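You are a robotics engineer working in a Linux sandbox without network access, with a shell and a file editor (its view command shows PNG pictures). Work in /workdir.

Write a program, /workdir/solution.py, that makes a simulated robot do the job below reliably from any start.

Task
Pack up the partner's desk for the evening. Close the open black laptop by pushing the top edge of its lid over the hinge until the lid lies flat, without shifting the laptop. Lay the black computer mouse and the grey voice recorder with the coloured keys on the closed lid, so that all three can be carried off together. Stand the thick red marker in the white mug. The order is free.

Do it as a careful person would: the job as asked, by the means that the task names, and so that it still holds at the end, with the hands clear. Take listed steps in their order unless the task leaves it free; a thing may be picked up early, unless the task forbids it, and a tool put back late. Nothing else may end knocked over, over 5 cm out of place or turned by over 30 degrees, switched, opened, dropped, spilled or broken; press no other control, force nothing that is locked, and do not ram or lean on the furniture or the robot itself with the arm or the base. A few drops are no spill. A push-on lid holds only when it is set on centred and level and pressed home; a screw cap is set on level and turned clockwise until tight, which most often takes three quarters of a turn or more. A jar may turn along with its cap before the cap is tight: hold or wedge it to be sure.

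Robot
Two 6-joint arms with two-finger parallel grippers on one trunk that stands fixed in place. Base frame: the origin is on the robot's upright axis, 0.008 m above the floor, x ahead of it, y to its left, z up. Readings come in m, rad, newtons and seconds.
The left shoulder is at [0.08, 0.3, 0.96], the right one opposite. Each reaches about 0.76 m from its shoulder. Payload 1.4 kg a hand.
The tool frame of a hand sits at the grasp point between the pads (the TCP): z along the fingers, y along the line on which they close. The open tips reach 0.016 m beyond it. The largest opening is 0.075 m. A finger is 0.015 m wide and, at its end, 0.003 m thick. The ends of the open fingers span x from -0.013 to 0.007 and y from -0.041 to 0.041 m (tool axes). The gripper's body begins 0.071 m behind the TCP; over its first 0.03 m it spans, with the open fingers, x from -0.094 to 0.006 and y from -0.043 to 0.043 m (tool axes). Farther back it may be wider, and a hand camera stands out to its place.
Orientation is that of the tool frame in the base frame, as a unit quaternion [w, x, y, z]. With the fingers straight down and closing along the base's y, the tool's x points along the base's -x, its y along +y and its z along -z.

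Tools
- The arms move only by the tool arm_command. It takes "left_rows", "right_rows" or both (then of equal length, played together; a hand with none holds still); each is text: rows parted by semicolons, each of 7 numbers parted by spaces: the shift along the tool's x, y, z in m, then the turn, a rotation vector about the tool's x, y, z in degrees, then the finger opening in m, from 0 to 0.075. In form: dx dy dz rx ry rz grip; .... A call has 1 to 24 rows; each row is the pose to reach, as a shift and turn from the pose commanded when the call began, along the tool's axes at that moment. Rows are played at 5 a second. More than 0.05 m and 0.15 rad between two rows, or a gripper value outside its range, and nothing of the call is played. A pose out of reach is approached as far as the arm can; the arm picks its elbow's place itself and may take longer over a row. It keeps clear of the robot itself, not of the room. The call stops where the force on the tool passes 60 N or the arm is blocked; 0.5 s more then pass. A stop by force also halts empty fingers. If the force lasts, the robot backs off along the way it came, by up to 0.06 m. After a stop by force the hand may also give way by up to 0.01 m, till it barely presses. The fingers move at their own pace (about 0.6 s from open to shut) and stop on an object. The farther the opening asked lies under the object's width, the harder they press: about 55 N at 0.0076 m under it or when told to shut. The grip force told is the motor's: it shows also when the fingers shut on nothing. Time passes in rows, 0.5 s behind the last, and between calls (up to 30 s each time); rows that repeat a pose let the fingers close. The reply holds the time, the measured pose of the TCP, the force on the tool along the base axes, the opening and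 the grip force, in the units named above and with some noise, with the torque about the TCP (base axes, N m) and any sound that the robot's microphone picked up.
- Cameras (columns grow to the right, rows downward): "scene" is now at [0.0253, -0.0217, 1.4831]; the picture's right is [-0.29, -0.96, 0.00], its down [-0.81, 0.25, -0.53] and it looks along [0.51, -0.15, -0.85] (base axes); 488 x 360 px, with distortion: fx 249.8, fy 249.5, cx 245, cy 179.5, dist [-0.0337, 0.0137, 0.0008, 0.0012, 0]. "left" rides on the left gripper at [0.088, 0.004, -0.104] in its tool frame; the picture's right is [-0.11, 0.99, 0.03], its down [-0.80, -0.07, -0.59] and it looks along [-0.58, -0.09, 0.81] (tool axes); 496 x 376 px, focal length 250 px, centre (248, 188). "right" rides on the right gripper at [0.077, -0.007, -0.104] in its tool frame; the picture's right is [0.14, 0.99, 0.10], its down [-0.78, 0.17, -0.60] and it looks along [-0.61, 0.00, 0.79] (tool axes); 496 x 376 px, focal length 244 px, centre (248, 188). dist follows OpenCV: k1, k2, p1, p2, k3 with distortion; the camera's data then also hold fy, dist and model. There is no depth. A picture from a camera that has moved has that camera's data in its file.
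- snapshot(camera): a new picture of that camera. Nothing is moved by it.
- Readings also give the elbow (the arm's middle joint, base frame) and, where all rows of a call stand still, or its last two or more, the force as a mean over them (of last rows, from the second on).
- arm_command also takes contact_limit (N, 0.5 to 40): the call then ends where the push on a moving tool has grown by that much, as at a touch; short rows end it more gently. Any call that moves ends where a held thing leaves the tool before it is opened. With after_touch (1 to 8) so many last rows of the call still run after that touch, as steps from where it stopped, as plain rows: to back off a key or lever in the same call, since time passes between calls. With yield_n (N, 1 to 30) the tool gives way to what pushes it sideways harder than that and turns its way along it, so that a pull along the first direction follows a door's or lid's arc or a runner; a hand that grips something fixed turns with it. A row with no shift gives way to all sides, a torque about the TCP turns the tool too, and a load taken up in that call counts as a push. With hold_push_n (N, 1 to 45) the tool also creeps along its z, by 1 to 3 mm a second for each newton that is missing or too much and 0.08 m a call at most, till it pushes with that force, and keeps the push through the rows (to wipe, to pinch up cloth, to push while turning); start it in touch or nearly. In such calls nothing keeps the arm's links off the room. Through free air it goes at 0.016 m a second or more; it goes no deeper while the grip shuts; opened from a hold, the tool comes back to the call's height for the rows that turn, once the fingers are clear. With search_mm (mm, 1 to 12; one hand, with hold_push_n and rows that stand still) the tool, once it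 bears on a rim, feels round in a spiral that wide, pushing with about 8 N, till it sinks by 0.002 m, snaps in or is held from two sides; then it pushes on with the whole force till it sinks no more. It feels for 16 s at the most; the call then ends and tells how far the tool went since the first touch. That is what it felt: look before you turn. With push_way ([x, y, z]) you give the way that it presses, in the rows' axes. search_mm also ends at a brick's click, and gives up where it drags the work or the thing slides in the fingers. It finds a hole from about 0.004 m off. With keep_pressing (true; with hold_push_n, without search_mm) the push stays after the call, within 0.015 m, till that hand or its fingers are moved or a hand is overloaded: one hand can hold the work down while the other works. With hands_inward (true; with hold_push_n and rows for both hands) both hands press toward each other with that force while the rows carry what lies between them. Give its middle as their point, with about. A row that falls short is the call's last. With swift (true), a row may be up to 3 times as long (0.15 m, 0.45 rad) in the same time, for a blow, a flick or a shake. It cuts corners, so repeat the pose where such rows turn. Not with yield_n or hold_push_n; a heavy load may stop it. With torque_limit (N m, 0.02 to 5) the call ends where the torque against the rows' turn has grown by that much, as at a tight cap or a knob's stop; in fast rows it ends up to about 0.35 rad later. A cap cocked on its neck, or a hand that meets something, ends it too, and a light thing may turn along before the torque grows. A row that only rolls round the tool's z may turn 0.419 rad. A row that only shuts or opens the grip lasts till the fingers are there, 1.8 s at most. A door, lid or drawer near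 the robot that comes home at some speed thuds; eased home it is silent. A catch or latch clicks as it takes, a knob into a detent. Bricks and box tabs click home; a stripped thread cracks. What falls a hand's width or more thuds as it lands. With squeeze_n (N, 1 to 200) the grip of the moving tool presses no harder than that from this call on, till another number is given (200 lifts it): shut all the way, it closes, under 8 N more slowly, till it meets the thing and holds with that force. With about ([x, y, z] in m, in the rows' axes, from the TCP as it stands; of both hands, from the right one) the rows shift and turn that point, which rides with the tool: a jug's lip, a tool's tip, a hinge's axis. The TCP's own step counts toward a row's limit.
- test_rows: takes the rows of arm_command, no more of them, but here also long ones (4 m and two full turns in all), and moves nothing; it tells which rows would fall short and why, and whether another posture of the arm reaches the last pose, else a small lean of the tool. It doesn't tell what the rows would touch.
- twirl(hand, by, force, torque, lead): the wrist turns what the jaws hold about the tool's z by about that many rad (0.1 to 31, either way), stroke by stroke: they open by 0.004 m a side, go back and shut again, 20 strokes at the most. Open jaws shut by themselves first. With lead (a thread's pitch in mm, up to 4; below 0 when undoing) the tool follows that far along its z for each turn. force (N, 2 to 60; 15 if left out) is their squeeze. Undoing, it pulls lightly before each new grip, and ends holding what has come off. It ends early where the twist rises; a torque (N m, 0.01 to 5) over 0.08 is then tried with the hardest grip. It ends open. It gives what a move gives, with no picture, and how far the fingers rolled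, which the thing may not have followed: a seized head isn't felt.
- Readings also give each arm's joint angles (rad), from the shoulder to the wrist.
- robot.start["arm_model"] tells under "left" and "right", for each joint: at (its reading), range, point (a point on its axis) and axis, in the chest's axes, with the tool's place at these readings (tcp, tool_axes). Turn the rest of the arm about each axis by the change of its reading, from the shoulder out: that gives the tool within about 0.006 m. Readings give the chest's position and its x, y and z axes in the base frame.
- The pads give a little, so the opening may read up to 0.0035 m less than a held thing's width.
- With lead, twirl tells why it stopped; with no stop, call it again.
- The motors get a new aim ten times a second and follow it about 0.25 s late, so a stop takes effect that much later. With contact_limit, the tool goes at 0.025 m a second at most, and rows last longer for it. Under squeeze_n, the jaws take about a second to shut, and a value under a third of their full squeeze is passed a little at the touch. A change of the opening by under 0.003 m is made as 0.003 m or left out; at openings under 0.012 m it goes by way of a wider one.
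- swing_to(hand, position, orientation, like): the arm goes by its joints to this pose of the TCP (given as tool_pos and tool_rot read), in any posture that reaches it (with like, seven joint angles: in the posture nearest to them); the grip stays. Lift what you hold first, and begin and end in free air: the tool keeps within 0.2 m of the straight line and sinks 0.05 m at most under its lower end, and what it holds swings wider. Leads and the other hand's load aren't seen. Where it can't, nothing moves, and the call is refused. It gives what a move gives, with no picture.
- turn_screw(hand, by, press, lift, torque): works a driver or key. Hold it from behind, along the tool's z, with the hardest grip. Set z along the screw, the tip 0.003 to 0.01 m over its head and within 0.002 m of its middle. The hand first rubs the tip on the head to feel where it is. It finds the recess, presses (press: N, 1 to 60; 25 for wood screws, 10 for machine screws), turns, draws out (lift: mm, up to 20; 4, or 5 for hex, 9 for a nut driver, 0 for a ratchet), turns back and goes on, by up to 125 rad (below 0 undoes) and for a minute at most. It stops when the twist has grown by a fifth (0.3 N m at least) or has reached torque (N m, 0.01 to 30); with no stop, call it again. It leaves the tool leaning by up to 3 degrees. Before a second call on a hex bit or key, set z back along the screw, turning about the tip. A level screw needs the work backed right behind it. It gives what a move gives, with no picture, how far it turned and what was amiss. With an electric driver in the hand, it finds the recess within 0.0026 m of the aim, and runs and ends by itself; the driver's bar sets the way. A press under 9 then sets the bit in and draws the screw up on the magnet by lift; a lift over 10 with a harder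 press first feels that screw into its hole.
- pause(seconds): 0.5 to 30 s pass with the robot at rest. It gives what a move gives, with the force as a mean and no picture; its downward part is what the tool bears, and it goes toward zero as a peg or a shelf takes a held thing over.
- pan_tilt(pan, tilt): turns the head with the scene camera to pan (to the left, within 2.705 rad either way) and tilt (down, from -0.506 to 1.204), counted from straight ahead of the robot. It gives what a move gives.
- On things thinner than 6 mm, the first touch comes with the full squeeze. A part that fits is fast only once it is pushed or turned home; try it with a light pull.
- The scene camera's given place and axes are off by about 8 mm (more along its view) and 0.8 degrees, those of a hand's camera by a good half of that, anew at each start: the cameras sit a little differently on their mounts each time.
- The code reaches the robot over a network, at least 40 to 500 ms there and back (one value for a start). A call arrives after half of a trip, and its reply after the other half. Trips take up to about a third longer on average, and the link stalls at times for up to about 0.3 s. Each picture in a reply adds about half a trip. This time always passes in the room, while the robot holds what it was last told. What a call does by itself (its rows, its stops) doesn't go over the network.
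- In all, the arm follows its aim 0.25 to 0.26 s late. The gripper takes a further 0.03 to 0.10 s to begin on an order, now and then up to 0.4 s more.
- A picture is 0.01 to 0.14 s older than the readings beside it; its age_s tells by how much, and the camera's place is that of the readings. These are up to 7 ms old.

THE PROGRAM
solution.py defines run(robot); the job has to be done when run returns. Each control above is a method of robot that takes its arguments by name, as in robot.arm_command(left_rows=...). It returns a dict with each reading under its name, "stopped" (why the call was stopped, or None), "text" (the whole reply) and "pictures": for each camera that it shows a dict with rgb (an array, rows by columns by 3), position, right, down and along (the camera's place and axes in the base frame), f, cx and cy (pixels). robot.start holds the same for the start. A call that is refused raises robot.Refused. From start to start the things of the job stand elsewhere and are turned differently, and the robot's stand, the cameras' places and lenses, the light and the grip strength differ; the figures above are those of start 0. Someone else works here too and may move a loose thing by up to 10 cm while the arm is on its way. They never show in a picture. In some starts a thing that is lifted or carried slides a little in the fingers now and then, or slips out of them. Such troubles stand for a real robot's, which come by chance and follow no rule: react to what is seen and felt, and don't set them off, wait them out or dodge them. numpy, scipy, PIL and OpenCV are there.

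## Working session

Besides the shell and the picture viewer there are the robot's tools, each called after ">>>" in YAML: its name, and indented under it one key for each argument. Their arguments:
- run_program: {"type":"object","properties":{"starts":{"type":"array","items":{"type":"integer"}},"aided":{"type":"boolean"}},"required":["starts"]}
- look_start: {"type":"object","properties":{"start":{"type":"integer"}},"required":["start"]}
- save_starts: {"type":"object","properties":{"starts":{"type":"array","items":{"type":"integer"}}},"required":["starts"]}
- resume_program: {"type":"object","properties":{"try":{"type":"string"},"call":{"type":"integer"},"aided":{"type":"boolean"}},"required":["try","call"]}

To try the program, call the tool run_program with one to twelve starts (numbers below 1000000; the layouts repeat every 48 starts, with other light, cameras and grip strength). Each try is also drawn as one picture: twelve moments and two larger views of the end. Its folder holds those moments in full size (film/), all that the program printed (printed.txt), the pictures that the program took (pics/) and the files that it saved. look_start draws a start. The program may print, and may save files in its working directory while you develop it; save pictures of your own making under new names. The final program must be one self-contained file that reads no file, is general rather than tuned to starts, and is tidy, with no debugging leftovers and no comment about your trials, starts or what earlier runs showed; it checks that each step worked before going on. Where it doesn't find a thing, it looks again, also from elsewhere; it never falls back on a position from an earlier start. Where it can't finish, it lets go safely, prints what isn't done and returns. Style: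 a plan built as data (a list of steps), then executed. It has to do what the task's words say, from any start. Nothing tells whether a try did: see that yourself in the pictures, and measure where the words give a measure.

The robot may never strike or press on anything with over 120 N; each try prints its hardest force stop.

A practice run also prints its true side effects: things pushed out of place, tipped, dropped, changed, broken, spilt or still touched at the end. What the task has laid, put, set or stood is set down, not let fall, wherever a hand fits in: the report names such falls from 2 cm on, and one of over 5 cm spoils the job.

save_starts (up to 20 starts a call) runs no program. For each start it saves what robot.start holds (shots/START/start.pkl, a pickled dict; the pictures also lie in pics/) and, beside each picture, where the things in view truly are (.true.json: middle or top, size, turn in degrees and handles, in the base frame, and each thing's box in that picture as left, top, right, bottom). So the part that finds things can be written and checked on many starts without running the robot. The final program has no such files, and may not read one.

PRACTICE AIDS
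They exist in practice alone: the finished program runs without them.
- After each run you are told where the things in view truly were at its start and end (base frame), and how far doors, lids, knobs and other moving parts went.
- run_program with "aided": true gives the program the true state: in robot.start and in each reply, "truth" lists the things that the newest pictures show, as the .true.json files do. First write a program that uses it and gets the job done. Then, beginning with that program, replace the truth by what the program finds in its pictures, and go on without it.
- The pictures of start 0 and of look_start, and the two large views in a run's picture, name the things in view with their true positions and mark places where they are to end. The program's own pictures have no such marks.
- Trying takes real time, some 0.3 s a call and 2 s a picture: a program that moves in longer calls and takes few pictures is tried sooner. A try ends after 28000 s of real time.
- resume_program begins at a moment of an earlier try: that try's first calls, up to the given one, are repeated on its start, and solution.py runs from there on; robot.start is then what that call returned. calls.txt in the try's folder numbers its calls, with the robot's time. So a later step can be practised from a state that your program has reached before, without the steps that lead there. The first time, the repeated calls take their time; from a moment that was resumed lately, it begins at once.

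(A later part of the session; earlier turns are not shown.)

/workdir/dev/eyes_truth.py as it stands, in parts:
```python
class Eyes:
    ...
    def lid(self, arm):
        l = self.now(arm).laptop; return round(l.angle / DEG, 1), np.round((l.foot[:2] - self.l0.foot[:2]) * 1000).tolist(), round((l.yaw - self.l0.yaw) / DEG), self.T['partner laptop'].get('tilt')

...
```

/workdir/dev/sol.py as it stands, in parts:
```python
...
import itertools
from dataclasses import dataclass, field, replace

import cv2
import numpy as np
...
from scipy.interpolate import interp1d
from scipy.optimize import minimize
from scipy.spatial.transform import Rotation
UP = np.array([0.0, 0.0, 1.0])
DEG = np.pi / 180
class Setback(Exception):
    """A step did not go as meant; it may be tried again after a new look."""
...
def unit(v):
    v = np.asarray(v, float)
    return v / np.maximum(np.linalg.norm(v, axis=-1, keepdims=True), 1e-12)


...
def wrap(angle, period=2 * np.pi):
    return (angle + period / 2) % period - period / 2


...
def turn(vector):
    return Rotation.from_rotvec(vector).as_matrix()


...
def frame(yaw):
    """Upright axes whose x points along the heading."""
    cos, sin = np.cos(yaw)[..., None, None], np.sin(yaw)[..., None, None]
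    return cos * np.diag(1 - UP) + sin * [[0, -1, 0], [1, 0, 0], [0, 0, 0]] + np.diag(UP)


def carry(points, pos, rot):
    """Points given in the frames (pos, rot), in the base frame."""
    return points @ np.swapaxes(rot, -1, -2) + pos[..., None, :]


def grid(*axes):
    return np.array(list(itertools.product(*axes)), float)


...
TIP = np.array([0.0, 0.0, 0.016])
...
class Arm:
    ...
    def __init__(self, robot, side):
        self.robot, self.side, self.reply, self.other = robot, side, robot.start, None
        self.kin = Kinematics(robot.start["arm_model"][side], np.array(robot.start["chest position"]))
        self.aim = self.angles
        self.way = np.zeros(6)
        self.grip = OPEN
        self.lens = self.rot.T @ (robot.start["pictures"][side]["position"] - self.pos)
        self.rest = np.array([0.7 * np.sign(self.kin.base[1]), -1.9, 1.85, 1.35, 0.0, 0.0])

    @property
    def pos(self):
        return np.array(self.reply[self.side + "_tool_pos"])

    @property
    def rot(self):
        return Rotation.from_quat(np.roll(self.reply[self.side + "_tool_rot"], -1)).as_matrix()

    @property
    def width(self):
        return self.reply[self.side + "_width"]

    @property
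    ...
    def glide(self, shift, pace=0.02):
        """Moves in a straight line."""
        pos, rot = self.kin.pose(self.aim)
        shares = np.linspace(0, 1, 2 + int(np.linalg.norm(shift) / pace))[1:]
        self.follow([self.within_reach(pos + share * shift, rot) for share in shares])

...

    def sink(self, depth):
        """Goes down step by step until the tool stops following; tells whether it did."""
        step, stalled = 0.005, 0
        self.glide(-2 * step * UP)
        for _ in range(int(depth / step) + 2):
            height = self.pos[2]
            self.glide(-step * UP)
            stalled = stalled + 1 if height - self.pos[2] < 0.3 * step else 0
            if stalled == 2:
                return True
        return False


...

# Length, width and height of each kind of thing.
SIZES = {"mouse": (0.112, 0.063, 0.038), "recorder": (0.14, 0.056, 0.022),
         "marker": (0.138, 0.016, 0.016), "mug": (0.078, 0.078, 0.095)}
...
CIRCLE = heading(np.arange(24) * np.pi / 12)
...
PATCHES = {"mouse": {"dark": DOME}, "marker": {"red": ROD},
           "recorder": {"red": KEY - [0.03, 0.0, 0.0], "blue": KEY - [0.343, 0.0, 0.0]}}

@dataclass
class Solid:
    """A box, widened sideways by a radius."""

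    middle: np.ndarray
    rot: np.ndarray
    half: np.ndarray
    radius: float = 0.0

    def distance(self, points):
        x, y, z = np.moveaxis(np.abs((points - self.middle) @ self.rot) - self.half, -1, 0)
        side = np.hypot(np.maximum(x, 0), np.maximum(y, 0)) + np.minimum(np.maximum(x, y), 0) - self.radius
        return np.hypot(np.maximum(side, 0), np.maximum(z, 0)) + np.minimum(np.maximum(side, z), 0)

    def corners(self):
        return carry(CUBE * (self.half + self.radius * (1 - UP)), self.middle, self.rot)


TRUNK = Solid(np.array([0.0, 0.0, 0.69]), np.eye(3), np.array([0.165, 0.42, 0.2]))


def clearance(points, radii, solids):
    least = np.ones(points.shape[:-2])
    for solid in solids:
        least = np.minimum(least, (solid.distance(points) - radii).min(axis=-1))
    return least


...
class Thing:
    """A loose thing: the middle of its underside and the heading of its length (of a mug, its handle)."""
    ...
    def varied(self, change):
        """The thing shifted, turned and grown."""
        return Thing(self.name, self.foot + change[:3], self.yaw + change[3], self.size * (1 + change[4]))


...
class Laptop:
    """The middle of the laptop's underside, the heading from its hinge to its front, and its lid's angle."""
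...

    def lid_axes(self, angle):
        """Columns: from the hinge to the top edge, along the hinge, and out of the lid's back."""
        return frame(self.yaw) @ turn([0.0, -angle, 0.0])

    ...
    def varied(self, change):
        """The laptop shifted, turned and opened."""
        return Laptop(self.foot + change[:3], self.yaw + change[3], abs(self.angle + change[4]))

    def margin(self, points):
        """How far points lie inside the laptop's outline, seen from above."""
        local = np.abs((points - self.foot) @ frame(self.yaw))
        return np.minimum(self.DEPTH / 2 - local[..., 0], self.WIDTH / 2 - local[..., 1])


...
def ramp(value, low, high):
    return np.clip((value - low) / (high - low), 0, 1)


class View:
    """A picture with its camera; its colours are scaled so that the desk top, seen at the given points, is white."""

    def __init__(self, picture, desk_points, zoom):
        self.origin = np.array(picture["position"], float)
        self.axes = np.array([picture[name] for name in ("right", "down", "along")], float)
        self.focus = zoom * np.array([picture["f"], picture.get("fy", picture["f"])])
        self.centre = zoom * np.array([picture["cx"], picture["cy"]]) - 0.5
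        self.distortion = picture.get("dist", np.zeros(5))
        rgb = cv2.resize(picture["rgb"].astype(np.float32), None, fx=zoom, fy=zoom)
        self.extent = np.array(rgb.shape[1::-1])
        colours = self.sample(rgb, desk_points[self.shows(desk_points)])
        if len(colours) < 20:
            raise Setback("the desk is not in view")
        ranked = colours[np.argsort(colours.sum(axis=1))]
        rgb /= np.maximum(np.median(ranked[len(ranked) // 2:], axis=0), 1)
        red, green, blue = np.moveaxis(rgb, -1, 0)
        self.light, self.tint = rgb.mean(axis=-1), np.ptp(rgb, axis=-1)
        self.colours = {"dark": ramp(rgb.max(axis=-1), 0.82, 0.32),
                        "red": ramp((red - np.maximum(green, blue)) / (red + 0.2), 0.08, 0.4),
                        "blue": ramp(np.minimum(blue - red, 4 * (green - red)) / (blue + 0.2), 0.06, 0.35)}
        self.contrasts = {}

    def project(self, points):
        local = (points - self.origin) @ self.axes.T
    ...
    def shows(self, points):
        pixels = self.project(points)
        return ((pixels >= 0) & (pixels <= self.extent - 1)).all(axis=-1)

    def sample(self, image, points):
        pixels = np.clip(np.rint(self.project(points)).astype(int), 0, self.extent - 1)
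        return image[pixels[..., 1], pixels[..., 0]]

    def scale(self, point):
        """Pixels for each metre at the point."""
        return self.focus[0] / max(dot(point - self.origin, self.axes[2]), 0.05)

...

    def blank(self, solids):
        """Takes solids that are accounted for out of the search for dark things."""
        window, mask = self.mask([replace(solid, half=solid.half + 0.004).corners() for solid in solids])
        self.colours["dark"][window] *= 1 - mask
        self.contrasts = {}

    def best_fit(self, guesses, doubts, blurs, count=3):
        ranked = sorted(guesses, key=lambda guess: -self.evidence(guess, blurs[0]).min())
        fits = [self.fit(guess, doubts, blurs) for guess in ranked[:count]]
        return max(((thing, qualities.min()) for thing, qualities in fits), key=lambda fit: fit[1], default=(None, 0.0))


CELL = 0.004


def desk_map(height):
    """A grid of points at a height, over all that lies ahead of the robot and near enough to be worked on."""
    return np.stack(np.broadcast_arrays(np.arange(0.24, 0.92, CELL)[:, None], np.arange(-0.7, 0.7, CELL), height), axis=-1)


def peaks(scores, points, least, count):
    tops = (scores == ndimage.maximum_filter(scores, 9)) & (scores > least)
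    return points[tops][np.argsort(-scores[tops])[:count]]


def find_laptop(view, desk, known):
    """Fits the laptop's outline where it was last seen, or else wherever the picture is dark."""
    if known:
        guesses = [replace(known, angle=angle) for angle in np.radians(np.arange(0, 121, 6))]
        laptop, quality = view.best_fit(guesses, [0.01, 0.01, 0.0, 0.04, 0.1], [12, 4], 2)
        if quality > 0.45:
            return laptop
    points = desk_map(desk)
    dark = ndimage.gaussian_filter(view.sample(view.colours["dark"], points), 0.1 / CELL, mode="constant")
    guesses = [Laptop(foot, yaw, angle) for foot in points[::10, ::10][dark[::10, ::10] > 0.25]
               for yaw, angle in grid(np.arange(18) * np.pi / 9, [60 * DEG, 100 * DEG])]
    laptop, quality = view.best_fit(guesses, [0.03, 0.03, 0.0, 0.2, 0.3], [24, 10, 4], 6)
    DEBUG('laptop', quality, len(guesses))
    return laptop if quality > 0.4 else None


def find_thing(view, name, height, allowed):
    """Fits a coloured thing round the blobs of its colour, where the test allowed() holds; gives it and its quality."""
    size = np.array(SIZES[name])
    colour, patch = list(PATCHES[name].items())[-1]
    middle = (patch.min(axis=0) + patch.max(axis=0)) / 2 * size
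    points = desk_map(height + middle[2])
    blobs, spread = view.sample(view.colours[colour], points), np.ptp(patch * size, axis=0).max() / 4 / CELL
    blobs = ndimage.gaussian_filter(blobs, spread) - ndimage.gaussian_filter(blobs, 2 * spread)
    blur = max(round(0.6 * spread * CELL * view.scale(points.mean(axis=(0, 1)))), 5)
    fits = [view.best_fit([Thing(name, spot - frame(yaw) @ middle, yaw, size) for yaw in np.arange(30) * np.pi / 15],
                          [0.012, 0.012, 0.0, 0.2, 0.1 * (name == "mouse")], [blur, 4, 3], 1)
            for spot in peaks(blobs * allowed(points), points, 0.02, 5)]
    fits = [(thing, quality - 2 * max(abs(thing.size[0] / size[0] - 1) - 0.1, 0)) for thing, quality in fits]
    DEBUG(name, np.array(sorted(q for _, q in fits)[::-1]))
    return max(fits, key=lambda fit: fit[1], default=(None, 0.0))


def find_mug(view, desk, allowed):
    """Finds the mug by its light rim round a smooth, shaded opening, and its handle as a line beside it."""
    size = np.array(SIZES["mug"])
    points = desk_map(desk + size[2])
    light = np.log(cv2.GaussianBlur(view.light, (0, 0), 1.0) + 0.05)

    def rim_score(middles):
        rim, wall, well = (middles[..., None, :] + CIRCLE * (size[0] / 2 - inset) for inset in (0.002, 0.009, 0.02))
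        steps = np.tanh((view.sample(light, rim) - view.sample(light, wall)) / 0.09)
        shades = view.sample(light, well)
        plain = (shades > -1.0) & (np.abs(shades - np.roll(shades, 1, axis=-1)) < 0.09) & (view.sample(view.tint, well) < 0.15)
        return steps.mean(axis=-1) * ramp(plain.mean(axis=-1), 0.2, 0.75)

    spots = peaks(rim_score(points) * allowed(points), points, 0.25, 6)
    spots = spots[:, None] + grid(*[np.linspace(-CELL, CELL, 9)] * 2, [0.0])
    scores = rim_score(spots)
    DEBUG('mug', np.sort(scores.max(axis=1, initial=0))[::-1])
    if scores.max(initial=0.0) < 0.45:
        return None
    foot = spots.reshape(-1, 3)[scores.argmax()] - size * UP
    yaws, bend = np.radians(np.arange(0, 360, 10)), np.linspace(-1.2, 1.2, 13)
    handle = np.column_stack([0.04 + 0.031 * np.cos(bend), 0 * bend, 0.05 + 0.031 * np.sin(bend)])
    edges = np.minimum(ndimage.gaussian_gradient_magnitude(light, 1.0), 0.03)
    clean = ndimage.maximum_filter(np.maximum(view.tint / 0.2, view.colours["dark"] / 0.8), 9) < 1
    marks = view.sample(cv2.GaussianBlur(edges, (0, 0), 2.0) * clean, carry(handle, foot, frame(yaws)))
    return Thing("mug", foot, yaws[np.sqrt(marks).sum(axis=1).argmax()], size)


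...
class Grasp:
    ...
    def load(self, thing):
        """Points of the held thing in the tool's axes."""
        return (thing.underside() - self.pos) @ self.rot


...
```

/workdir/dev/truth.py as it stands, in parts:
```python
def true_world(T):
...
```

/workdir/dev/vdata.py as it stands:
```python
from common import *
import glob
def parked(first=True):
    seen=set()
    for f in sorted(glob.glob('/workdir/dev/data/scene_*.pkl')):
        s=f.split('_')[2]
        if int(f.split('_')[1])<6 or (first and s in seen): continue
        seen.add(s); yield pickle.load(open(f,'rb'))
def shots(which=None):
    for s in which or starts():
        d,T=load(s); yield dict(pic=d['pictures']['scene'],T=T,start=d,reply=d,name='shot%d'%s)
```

View /tmp/a.png

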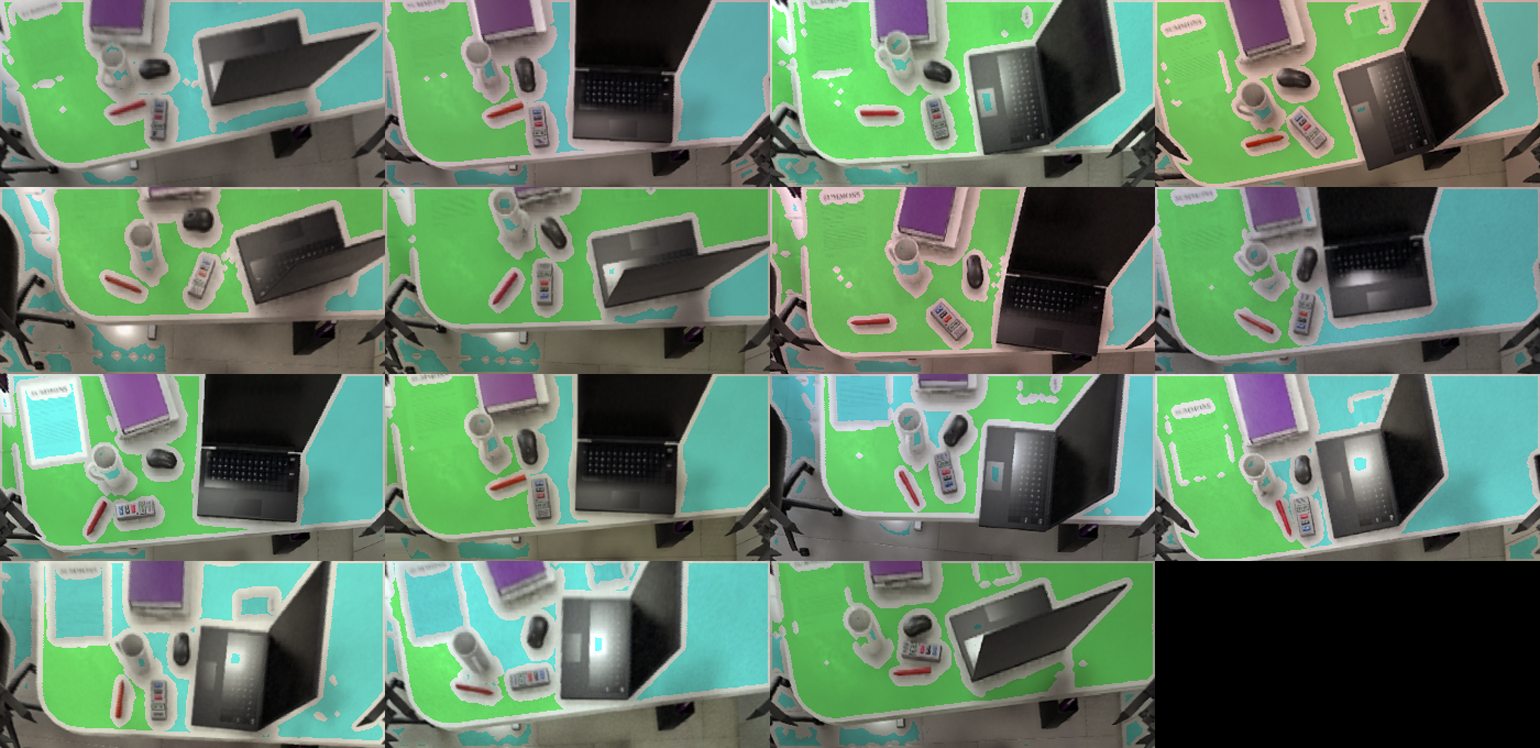

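```bash
cd /workdir/dev; cp -r parts parts_old; python3 - <<'E'
import re
def sub(path, old, new, count=1):
    s=open(path).read()
    assert old in s, (path, old)
    open(path,'w').write(s.replace(old,new,count))
P='parts/10_geometry.py'
sub(P,'from scipy.optimize import minimize','from scipy.optimize import least_squares, minimize')
sub(P,'from dataclasses import dataclass, field, replace\n','from dataclasses import dataclass, field, replace\nfrom typing import Callable\n')

P='parts/20_arm.py'
s=open(P).read()
s=s[:s.index('    def sink(self, depth):')]+'''    def sink(self, goal):
        """Goes down in steps toward the goal and past it until the tool bears on something; gives its height over it."""
        lag = 0.0
        for _ in range(30):
            offset = self.pos - goal
            if lag > np.interp(offset[2], [0.004, 0.016], [0.008, 0.022]) or offset[2] < -0.035:
                break
            step = np.clip(offset[2] - 0.01, 0.005, 0.012)
            self.glide(-0.6 * (lag < 0.003) * np.clip(offset, -0.008, 0.008) * (1 - UP) - step * UP)
            sunk = offset[2] - (self.pos - goal)[2]
            lag = lag + step - sunk if sunk < 0.55 * step else 0.0
            DEBUG('   sink', np.round((self.pos - goal) * 1000, 1), round(lag * 1000))
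        return (self.pos - goal)[2]
'''
open(P,'w').write(s)

P='parts/30_world.py'
s=open(P).read()
s=s[:s.index('@dataclass\nclass World:')]+'''@dataclass
class World:
    """What is known of the desk: its height, the things on it, which were missed last, and where it is bare."""

    desk: float = USUAL_DESK_HEIGHT
    laptop: Laptop = None
    things: dict = field(default_factory=dict)
    unseen: set = field(default_factory=lambda: {"laptop", *SIZES})
    bare: np.ndarray = None

    def solids(self, *without):
        known = {"laptop": self.laptop, **self.things}
        return [TRUNK] + [solid for name, thing in known.items() if thing and name not in without
                          for solid in thing.solids()]

    def obstacles(self, thing):
        """All solids but the thing and what it lies on."""
        return self.solids(thing.name, *["laptop"] * self.is_raised(thing))

    def is_raised(self, thing):
        return bool(thing.foot[2] > self.desk + Laptop.SHUT_HEIGHT / 2)

    def seen(self, name):
        if name in self.unseen:
            raise Setback(f"the {name} is not to be seen")
        return self.things[name]
'''
s=s.replace('# Length, width and height of each','# A first guess, until the desk has been felt.\nUSUAL_DESK_HEIGHT = 0.75\n# Length, width and height of each')
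s=s.replace('''    def lid_axes(self, angle):''','''    @property
    def looks_shut(self):
        return self.angle < 10 * DEG

    def lid_axes(self, angle):''')
open(P,'w').write(s)

P='parts/40_vision.py'
sub(P,'''    """A picture with its camera; its colours are scaled so that the desk top, seen at the given points, is white."""

    def __init__(self, picture, desk_points, zoom):
        self.origin = np.array(picture["position"], float)
        self.axes = np.array([picture[name] for name in ("right", "down", "along")], float)
''','''    """A picture with its camera, corrected by a shift and a turn; its colours are scaled so that the desk is white."""

    def __init__(self, picture, correction, desk, zoom):
        self.axes = turn(correction[3:]) @ [picture[name] for name in ("right", "down", "along")]
        self.origin = picture["position"] - correction[:3] @ self.axes
''')
sub(P,'''        colours = self.sample(rgb, desk_points''','''        desk_points = grid(np.arange(0.36, 0.9, 0.012), np.arange(-0.6, 0.6, 0.012), [desk])
        colours = self.sample(rgb, desk_points''')
sub(P,'''        self.contrasts = {}

    def project''','''        self.taken = np.zeros(self.light.shape, bool)
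        self.contrasts = {}

    def project''')
sub(P,'''    def blank(self, solids):
        """Takes solids that are accounted for out of the search for dark things."""
        window, mask = self.mask([replace(solid, half=solid.half + 0.004).corners() for solid in solids])
        self.colours["dark"][window] *= 1 - mask
        self.contrasts = {}
''','''    def blank(self, solids):
        """Takes solids that are accounted for out of the search for other things."""
        window, mask = self.mask([replace(solid, half=solid.half + 0.005).corners() for solid in solids])
        self.colours["dark"][window] *= 1 - mask
        self.taken[window] |= mask > 0
        self.contrasts = {}

    def emboss(self, lid):
        """Lets whatever breaks the evenness of the shut lid count as dark, so that black shows on black."""
        window, mask = self.mask([replace(lid, half=lid.half - 0.016 * (1 - UP)).corners()])
        if mask.any():
            edges = ndimage.gaussian_gradient_magnitude(np.log(self.light[window] + 0.15), 2.0)
            relief = ramp(edges / max(np.median(edges[mask > 0]), 0.002), 2.0, 4.0) * mask
            self.colours["dark"][window] += ndimage.minimum_filter(ndimage.maximum_filter(relief, 9), 15)
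            self.contrasts = {}
''')
s=open(P).read()
a=s.index('def find_thing('); b=s.index('def find_mug(')
s=s[:a]+'''def remoteness(world, name, points):
    """A penalty for places far from where the thing was last known to be."""
    if name not in world.things:
        return 0.0
    return 0.1 * ramp(np.linalg.norm((points - world.things[name].foot)[..., :2], axis=-1), 0.0, 0.3)


def find_thing(view, world, name):
    """Fits a thing round the blobs of its colour, on the desk or the shut lid; gives the best fit or None."""
    size = np.array(SIZES[name])
    colour, patch = list(PATCHES[name].items())[-1]
    middle = (patch.min(axis=0) + patch.max(axis=0)) / 2 * size
    points = desk_map(world.desk + middle[2])
    on_laptop = world.laptop.margin(points) > 0
    points[on_laptop] += Laptop.SHUT_HEIGHT * UP
    blobs, spread = view.sample(view.colours[colour], points), np.ptp(patch * size, axis=0).max() / 4 / CELL
    blobs = ndimage.gaussian_filter(blobs, spread) - ndimage.gaussian_filter(blobs, 2 * spread)
    blur = max(round(0.6 * spread * CELL * view.scale(points.mean(axis=(0, 1)))), 5)
    best, best_quality = None, LEAST_QUALITY[name]
    for spot in peaks(blobs * (world.laptop.looks_shut | ~on_laptop), points, 0.02, 6):
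        guesses = [Thing(name, spot - frame(yaw) @ middle, yaw, size) for yaw in np.arange(30) * np.pi / 15]
        thing, quality = view.best_fit(guesses, [0.012, 0.012, 0.0, 0.2, 0.1 * (name == "mouse")], [blur, 4, 3], 1)
        ring = carry(CIRCLE * (thing.size / 2 + 0.025), thing.foot + thing.size * UP / 2, frame(thing.yaw))
        quality -= view.sample(view.colours[colour], ring).mean() + max(abs(thing.size[0] / size[0] - 1) - 0.1, 0)
        quality *= 1 - 4 * remoteness(world, name, thing.foot)
        DEBUG('   cand', name, round(quality, 2), np.round(thing.foot[:2], 2)) if quality > 0.5 * LEAST_QUALITY[name] else None
        if quality > best_quality:
            best, best_quality = thing, quality
    return best


'''+s[b:]
s=s.replace('def find_mug(view, desk, allowed):','def find_mug(view, world):').replace('points = desk_map(desk + size[2])','points = desk_map(world.desk + size[2])')
s=s.replace('''        return steps.mean(axis=-1) * ramp(plain.mean(axis=-1), 0.2, 0.75)
''','''        return steps.mean(axis=-1) * ramp(plain.mean(axis=-1), 0.2, 0.75) - 3 * remoteness(world, "mug", middles)
''').replace('rim_score(points) * allowed(points), points, 0.25, 6)','rim_score(points) * ~view.sample(view.taken, points), points, 0.15, 6)').replace('< 0.45:\n        return None\n    foot','< 0.3:\n        return None\n    foot')
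s=s.replace("DEBUG('mug', np.sort(scores.max(axis=1, initial=0))[::-1])","DEBUG('   cand mug', np.round(np.sort(scores.max(axis=1, initial=0))[::-1][:2], 2))")
s=s.replace('CELL = 0.004\n','CELL = 0.004\nLEAST_QUALITY = {"mouse": 0.2, "recorder": 0.03, "marker": 0.22}\n')
s=s.replace("    DEBUG('laptop', quality, len(guesses))\n","    DEBUG('   cand laptop', quality)\n").replace("        if quality > 0.45:","        DEBUG('   cand laptop known', quality, laptop.angle / DEG)\n        if quality > 0.42:")
s+='''

def find_marker(view, world):
    """The marker where it lies, or else, if there is red within the mug's rim, upright in the mug."""
    mug = world.things.get("mug")
    if mug:
        opening = mug.foot + mug.size * UP + np.vstack([CIRCLE * radius for radius in np.linspace(0.005, 0.034, 8)])
        DEBUG('   red in mug', view.sample(view.colours["red"], opening).mean())
        if view.sample(view.colours["red"], opening).mean() > 0.02:
            return Thing("marker", mug.foot, mug.yaw, np.array(SIZES["marker"][::-1]))
    return find_thing(view, world, "marker")


def find_bare(view, world):
    """Spots well inside the parts of the desk that hold nothing but the small things of the job."""
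    points = desk_map(world.desk)
    plain = ((view.light > 0.6) & (ndimage.gaussian_gradient_magnitude(view.light, 2.5) < 0.009)
             & (cv2.GaussianBlur(view.tint, (0, 0), 2.5) < 0.12))
    labels = ndimage.label(ndimage.binary_erosion(view.sample(plain, points) & view.shows(points), iterations=2))[0]
    beside_any, beside_small = (clearance(points[..., None, :], 0.0, world.solids(*without)[1:]) < 0.04
                                for without in ((), ("laptop", "mug")))
    bare = np.isin(labels, labels[beside_any & (labels > 0)]) | beside_small
    room = CELL * ndimage.distance_transform_edt(ndimage.binary_closing(bare, iterations=4))
    return points[::6, ::6][room[::6, ::6] > 0.035]


def find_tip(view, colour, root, tip):
    """Where, on its own level, the tip of a rod of that colour is seen; None if it is not near where it should be."""
    points = tip + grid(*[np.linspace(-0.05, 0.05, 101)] * 2, [0.0]).reshape(101, 101, 3)
    labels, count = ndimage.label(view.sample(view.colours[colour], points) > 0.42)
    if not count:
        return None
    points = points[labels == np.bincount(labels[labels > 0]).argmax()]
    to_root, to_tip = root - view.origin, tip - view.origin
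    reach = points @ unit(to_tip - to_root * to_tip[2] / to_root[2])
    seen = points[reach > reach.max() - 0.009].mean(axis=0)
    return seen if np.linalg.norm(seen - tip) < 0.042 and len(points) > 100 else None


class Eyes:
    """Finds the things with the head's camera and looks closer with those of the hands."""

    GLANCES = [(0.0, 0.95), (0.3, 0.8), (-0.3, 0.8)]

    def __init__(self, robot, world):
        self.robot, self.world, self.glance = robot, world, None
        self.sightings = {camera: [] for camera in robot.start["pictures"]}
        self.corrections = {camera: np.zeros(6) for camera in self.sightings}
        self.head = None

    def look(self, camera, glance=GLANCES[0]):
        if camera == "scene" and glance != self.glance:
            self.robot.pan_tilt(pan=glance[0], tilt=glance[1])
            self.glance = glance
        picture = self.robot.snapshot(camera=camera)["pictures"][camera]
        return View(picture, self.corrections[camera], self.world.desk, 2 if camera == "scene" else 1)

    def survey(self):
        """Brings the world up to date; what is missed is looked for again with the head turned."""
        world = self.world
        world.unseen = {"laptop", *SIZES}
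        for glance in self.GLANCES:
            view = self.look("scene", glance)
            laptop = find_laptop(view, world.desk, world.laptop)
            if not laptop:
                continue
            if "laptop" in world.unseen:
                world.laptop, self.head, first_view = laptop, view.origin, view
                world.unseen.remove("laptop")
            view.blank(laptop.solids())
            if laptop.looks_shut:
                view.emboss(laptop.solids()[1])
            for name, find in (("recorder", find_thing), ("mug", find_mug), ("marker", find_marker), ("mouse", find_thing)):
                thing = find(view, world, name)
                if thing and name in world.unseen:
                    world.things[name] = thing
                    world.unseen.remove(name)
                if thing:
                    view.blank(thing.solids()[:1])
            if not world.unseen:
                break
        if "laptop" in world.unseen:
            raise Setback("the laptop is not to be seen")
        world.bare = find_bare(first_view, world)
        DEBUG('survey', REPORT(world))

    def calibrate(self, camera, arm):
        """Corrects a camera's place on its mount so that it sees the arm's shut fingertips where they are read."""
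        view, tip = self.look(camera), arm.pos + arm.rot @ TIP
        seen = find_tip(view, "dark", arm.pos - 0.004 * arm.rot[:, 0], tip)
        DEBUG('tip', camera, arm.side, None if seen is None else np.round((seen - tip) * 1000, 1))
        if seen is None:
            return
        old = self.corrections[camera]
        self.sightings[camera].append([(view.axes @ (tip - view.origin) - old[:3]) @ turn(old[3:]),
                                       unit(view.axes @ (seen - view.origin))])
        places, rays = np.swapaxes(self.sightings[camera], 0, 1)
        doubts = np.array([0.006, 0.006, 0.01, 0.01, 0.01, 0.01])

        def misfit(change):
            shift, swing = np.split(change * doubts, 2)
            return np.r_[(unit(places @ turn(swing).T + shift) - rays).ravel() / 0.004, change]

        self.corrections[camera] = doubts * least_squares(misfit, np.zeros(6)).x

    def inspect(self, arm, thing):
        """The thing as the hand's camera sees it from close by."""
        view, shifts = self.look(arm.side), np.linspace(-0.024, 0.024, 9)
        guesses = [thing.varied(change) for change in grid(shifts, shifts, [0.0], [-0.2, 0.0, 0.2], [0.0])]
        seen, quality = view.best_fit(guesses, [0.01, 0.01, 0.005, 0.15, 0.05 * (thing.name == "mouse")], [14, 7, 4], 2)
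        DEBUG('inspect', thing.name, round(quality, 2), np.round((seen.foot - thing.foot) * 1000, 1), round((seen.yaw - thing.yaw) / DEG, 1), REPORT(World(things={thing.name: seen}, unseen=set())))
        if quality < LEAST_QUALITY[thing.name] + 0.05:
            raise Setback(f"the {thing.name} is no longer where it was seen")
        return seen
'''
s=s.replace('def find_mug(view, world):','def find_mug(view, world, name="mug"):').replace('def find_marker(view, world):','def find_marker(view, world, name):')
s=s.replace('size = np.array(SIZES["mug"])','size = np.array(SIZES[name])').replace('remoteness(world, "mug", middles)','remoteness(world, name, middles)').replace('return Thing("mug", foot,','return Thing(name, foot,').replace('Thing("marker", mug.foot, mug.yaw, np.array(SIZES["marker"][::-1]))','Thing(name, mug.foot, mug.yaw, np.array(SIZES[name][::-1]))').replace('find_thing(view, world, "marker")','find_thing(view, world, name)')
open(P,'w').write(s)
E
cat > tail.py <<'E'


def DEBUG(*a):
    print('  #', *[np.round(x, 4) if isinstance(x, (float, np.ndarray)) else x for x in a])


TRUTH = {}


def REPORT(world):
    if 'partner laptop' not in TRUTH or 'partner laptop lid' not in TRUTH:
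        return ' '.join('%s(%d,%d,%d|%d)' % (n[:3], *np.round(t.foot * 1000), t.yaw / DEG) for n, t in {**({'laptop': world.laptop} if world.laptop else {}), **world.things}.items()) + (' a%.1f' % (world.laptop.angle / DEG) if world.laptop else '') + ' unseen %s' % world.unseen * bool(world.unseen)
    w, out = true_world(TRUTH), []
    if world.laptop:
        out.append('L(%d,%d,%d|%.0f a%.1f/%.1f)' % (*np.round((world.laptop.foot - w.laptop.foot) * 1000), wrap(world.laptop.yaw - w.laptop.yaw) / DEG, world.laptop.angle / DEG, w.laptop.angle / DEG))
    for n, t in world.things.items():
        if n in w.things:
            out.append('%s(%d,%d,%d|%.0f)' % (n[:3], *np.round((t.foot - w.things[n].foot) * 1000), wrap(t.yaw - w.things[n].yaw, np.pi * (1 + (n == 'mug'))) / DEG))
    return ' '.join(out) + ' unseen %s' % world.unseen * bool(world.unseen)


_run = run


def run(robot):
    import pickle, traceback
    log = [('start', {}, robot.start)]
    TRUTH.clear()
    TRUTH.update({t['name']: t for t in robot.start.get('truth', [])})

    class Logged:
        Refused, start = robot.Refused, robot.start

        def __getattr__(self, name):
            def call(**kw):
                reply = getattr(robot, name)(**kw)
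                log.append((name, kw, reply))
                TRUTH.update({t['name']: t for t in reply.get('truth', [])})
                extra = [l for l in reply['text'].splitlines() if not l.startswith(('left_', 'right_', 'left joints', 'right joints', 'chest', 'head', 'time', 'taken', 'truth', 'stops so'))]
                if name == 'snapshot': DEBUG('   snap', len(log) - 1, kw['camera'])
                elif extra and name != 'test_rows': DEBUG('call', len(log) - 1, extra)
                return reply
            return call
    import io, contextlib, sys
    buf = io.StringIO()
    try:
        with contextlib.redirect_stdout(buf):
            try:
                _run(Logged())
            except Exception:
                print(traceback.format_exc()[-900:])
    finally:
        open('debug.txt', 'w').write(buf.getvalue())
        print(''.join(l for l in buf.getvalue().splitlines(True) if not l.startswith('  #')), end='')
        pickle.dump(log, open('log.pkl', 'wb'))
E
cat truth.py >> tail.py
cat > vt5.py <<'E'
# replays the scene pictures of runs through Eyes.survey
from vdata import *
import sol,time,sys,glob
from sol import *
out=[]
sol.DEBUG=lambda *a: out.append(' '.join(str(np.round(x,2)) if not isinstance(x,str) else x.strip().replace('cand ','') for x in a))
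class Rb:
    def pan_tilt(s,**k): pass
    def snapshot(s,camera): return {'pictures':{camera:s.d['pic']}}
Eyes.GLANCES=Eyes.GLANCES[:1]
for run in sys.argv[1:]:
    eyes=None
    for f in sorted(glob.glob('data/scene_%s_*.pkl'%run)):
        d=pickle.load(open(f,'rb')); sol.TRUTH.clear(); sol.TRUTH.update(d['T'])
        if not eyes:
            r=Rb(); r.start=d['start']; eyes=Eyes(r,World(true_world(d['T']).desk))
        r.d=d; out.clear(); t=time.time()
        try: eyes.survey()
        except Setback as e: out.append(str(e))
        print(d['name'],'%.0fs'%(time.time()-t),'; '.join(out).replace('cand ',''),flush=True)
E
python3 build.py dev; python3 vt5.py 006_start6 006_start2 023_start4 023_start15 022_start9
```

```text
006_start6_006 3s laptop 0.51; recorder 0.16 [0.48 0.09]; mug [0.92 0.64]; red in mug 0.0; marker 0.61 [0.5 0.3]; mouse 0.43 [0.64 0.09]; survey L(6,15,0|-0 a102.1/105.0) rec(9,14,0|-0) mug(5,18,0|-42) mar(8,21,0|1) mou(10,19,0|-4)
006_start6_026 1s laptop known 0.49 0.04; recorder 0.17 [0.48 0.09]; mug [0.93 0.63]; red in mug 0.0; marker 0.61 [0.5 0.3]; mouse 0.43 [0.64 0.09]; survey L(2,16,0|-0 a0.0/-0.0) rec(8,15,0|-1) mug(5,17,0|-42) mar(8,21,0|-0) mou(10,19,0|-4)
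006_start6_053 1s laptop known 0.49 0.1; recorder 0.11 [ 0.45 -0.19]; mug [0.92 0.64]; red in mug 0.0; marker 0.61 [0.5 0.3]; mouse 0.43 [0.64 0.09]; survey L(2,16,0|-0 a0.1/-0.0) rec(10,19,0|-0) mug(5,18,0|-42) mar(8,19,0|0) mou(10,19,0|-5)
006_start6_075 1s laptop known 0.5 0.02; recorder 0.18 [ 0.45 -0.19]; mug [0.92 0.55]; red in mug 0.0; marker 0.61 [0.5 0.3]; mouse 0.43 [0.56 0.13]; survey L(2,16,0|-0 a0.0/-0.0) rec(8,19,0|-2) mug(5,17,0|-42) mar(8,19,0|0) mou(11,18,7|-6)
006_start6_103 1s laptop known 0.49 0.0; recorder 0.2 [ 0.45 -0.19]; mug [0.93 0.54]; red in mug 0.0; marker 0.6 [0.5 0.3]; mouse 0.21 [ 0.61 -0.16]; survey L(2,16,0|-0 a0.0/-0.0) rec(9,19,0|7) mug(5,17,0|-42) mar(8,21,0|1) mou(-6,13,0|-30)
006_start6_122 1s laptop known 0.49 0.0; recorder 0.2 [ 0.45 -0.19]; mug [0.93 0.66]; red in mug 0.06; mouse 0.27 [ 0.61 -0.16]; survey L(2,16,0|-0 a0.0/-0.0) rec(7,18,0|-5) mug(6,18,0|-2) mar(3,16,-108|-80) mou(-8,13,0|-20)
006_start6_135 1s laptop known 0.49 0.04; recorder 0.2 [ 0.45 -0.19]; mug [0.59 0.59]; red in mug 0.44; mouse 0.29 [ 0.61 -0.15]; survey L(2,16,0|-0 a0.0/-0.0) rec(9,18,0|6) mug(6,14,0|-33) mar(-3,16,-5|74) mou(-6,17,0|-24)
006_start2_006 3s laptop 0.59; recorder 0.15 [0.47 0.11]; mug [0.75 0.66]; red in mug 0.0; marker 0.55 [0.52 0.23]; mouse 0.48 [0.65 0.13]; survey L(16,1,0|1 a105.6/104.7) rec(11,-4,0|5) mug(3,4,0|-88) mar(9,-2,0|1) mou(12,4,0|-3)
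006_start2_028 1s laptop known 0.64 0.01; recorder 0.17 [0.47 0.11]; mug [0.74 0.37]; red in mug 0.0; marker 0.55 [0.52 0.23]; mouse 0.48 [0.65 0.13]; survey L(18,-1,0|0 a0.0/-0.0) rec(10,-2,0|5) mug(3,4,0|-88) mar(9,-2,0|1) mou(11,3,0|-1)
006_start2_052 1s laptop known 0.64 0.01; recorder 0.1 [ 0.7  -0.27]; mug [0.75 0.39]; red in mug 0.0; marker 0.55 [0.52 0.23]; mouse 0.47 [0.65 0.13]; survey L(18,-2,0|0 a0.0/-0.0) rec(22,-2,-1|-2) mug(3,4,0|-88) mar(10,-4,0|1) mou(12,4,0|-2)
006_start2_078 1s laptop known 0.64 0.0; recorder 0.16 [ 0.7  -0.27]; mug [0.78 0.41]; red in mug 0.0; marker 0.51 [0.51 0.23]; mouse 0.42 [0.57 0.17]; survey L(18,-1,0|0 a0.0/-0.0) rec(22,-1,-1|-4) mug(3,4,0|-88) mar(9,-4,3|2) mou(9,-2,7|8)
006_start2_099 1s laptop known 0.64 0.0; recorder 0.15 [ 0.7  -0.27]; mug [0.79 0.44]; red in mug 0.0; marker 0.42 [0.46 0.23]; mouse 0.44 [0.5  0.22]; survey L(18,-1,0|0 a0.0/-0.0) rec(22,-1,-1|8) mug(3,4,0|-88) mar(8,-5,3|3) mou(16,3,7|3)
006_start2_120 1s laptop known 0.64 0.01; recorder 0.15 [ 0.7  -0.27]; mug [0.8  0.44]; red in mug 0.0; marker 0.43 [0.37 0.23]; mouse 0.4 [0.41 0.25]; survey L(18,-1,0|0 a0.0/-0.0) rec(22,-2,-1|-4) mug(3,4,0|-88) mar(9,-6,3|3) mou(11,2,0|2)
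023_start4_006 3s laptop 0.63; recorder 0.27 [0.45 0.13]; mug [0.96 0.64]; red in mug 0.0; marker 0.63 [0.51 0.26]; mouse 0.58 [0.63 0.18]; mouse 0.18 [ 0.58 -0.73]; survey L(-9,7,0|-1 a99.7/101.5) rec(-10,8,0|2) mug(-7,11,0|2) mar(-7,7,0|0) mou(-8,9,0|-1)
023_start4_076 1s laptop known 0.63 98.18; recorder 0.27 [0.45 0.13]; mug [0.95 0.56]; red in mug 0.0; marker 0.63 [0.51 0.26]; mouse 0.58 [0.63 0.18]; survey L(-9,8,0|-0 a98.2/100.2) rec(-10,8,0|1) mug(-7,11,0|2) mar(-8,7,0|-0) mou(-7,9,0|-2)
023_start4_148 1s laptop known 0.63 97.39; recorder 0.26 [0.45 0.13]; mug [0.95 0.56]; red in mug 0.0; marker 0.63 [0.51 0.25]; mouse 0.58 [0.63 0.18]; mouse 0.11 [ 0.56 -0.72]; survey L(-8,8,0|-0 a97.4/99.2) rec(-10,7,0|5) mug(-7,11,0|2) mar(-7,6,0|1) mou(-8,9,0|-1)
023_start4_340 1s laptop known 0.63 62.66; recorder 0.25 [0.45 0.13]; mug [0.95 0.56]; red in mug 0.0; marker 0.63 [0.51 0.26]; mouse 0.58 [0.63 0.18]; survey L(-9,7,0|-1 a62.7/63.4) rec(-10,7,0|3) mug(-7,11,0|2) mar(-7,6,0|0) mou(-8,9,0|-1)
023_start4_391 3s laptop known 0.41 43.15; laptop 0.41; recorder 0.24 [0.45 0.13]; mug [0.95 0.56]; red in mug 0.0; marker 0.63 [0.51 0.26]; mouse 0.54 [0.63 0.18]; survey L(-10,7,0|-1 a43.1/42.5) rec(-10,5,0|5) mug(-7,11,0|2) mar(-8,7,0|-0) mou(-7,10,0|0)
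023_start15_006 3s laptop 0.53; recorder 0.28 [0.58 0.14]; mug [0.98 0.72]; red in mug 0.0; marker 0.63 [0.51 0.18]; mouse 0.55 [0.67 0.16]; survey L(-8,11,0|2 a102.3/101.0) rec(-12,9,0|4) mug(-11,11,0|32) mar(-10,6,0|2) mou(-11,9,0|1)
023_start15_121 1s laptop known 0.68 41.87; recorder 0.27 [0.58 0.14]; mug [0.98 0.55]; red in mug 0.0; marker 0.63 [0.51 0.17]; mouse 0.56 [0.67 0.16]; survey L(-7,7,0|1 a41.9/44.2) rec(-12,9,0|4) mug(-11,11,0|32) mar(-10,4,0|2) mou(-11,9,0|1)
023_start15_175 1s laptop known 0.61 0.0; recorder 0.28 [0.58 0.14]; mug [0.98 0.53]; red in mug 0.0; marker 0.62 [0.51 0.18]; mouse 0.55 [0.67 0.16]; survey L(-7,9,0|1 a0.0/0.8) rec(-12,9,0|4) mug(-11,11,0|32) mar(-10,6,0|2) mou(-11,9,0|1)
022_start9_006 3s laptop 0.6; recorder 0.17 [0.48 0.17]; mug [0.99 0.74]; red in mug 0.0; marker 0.48 [0.45 0.37]; mouse 0.61 [0.65 0.14]; survey L(7,-16,0|-1 a103.8/105.0) rec(8,-12,0|-5) mug(4,-13,0|30) mar(3,-7,0|2) mou(5,-12,0|1)
022_start9_082 1s laptop known 0.64 40.3; recorder 0.23 [0.48 0.17]; mug [0.99 0.68]; red in mug 0.0; marker 0.47 [0.45 0.37]; mouse 0.61 [0.65 0.14]; survey L(8,-14,0|-0 a40.3/41.4) rec(3,-13,0|3) mug(4,-13,0|30) mar(3,-9,0|2) mou(5,-12,0|-1)
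022_start9_127 1s laptop known 0.57 0.0; recorder 0.18 [0.48 0.17]; mug [0.99 0.65]; red in mug 0.0; marker 0.48 [0.45 0.37]; mouse 0.61 [0.65 0.14]; survey L(7,-15,0|-0 a0.0/-0.0) rec(3,-13,0|3) mug(4,-13,0|30) mar(3,-8,0|2) mou(4,-12,0|0)
```

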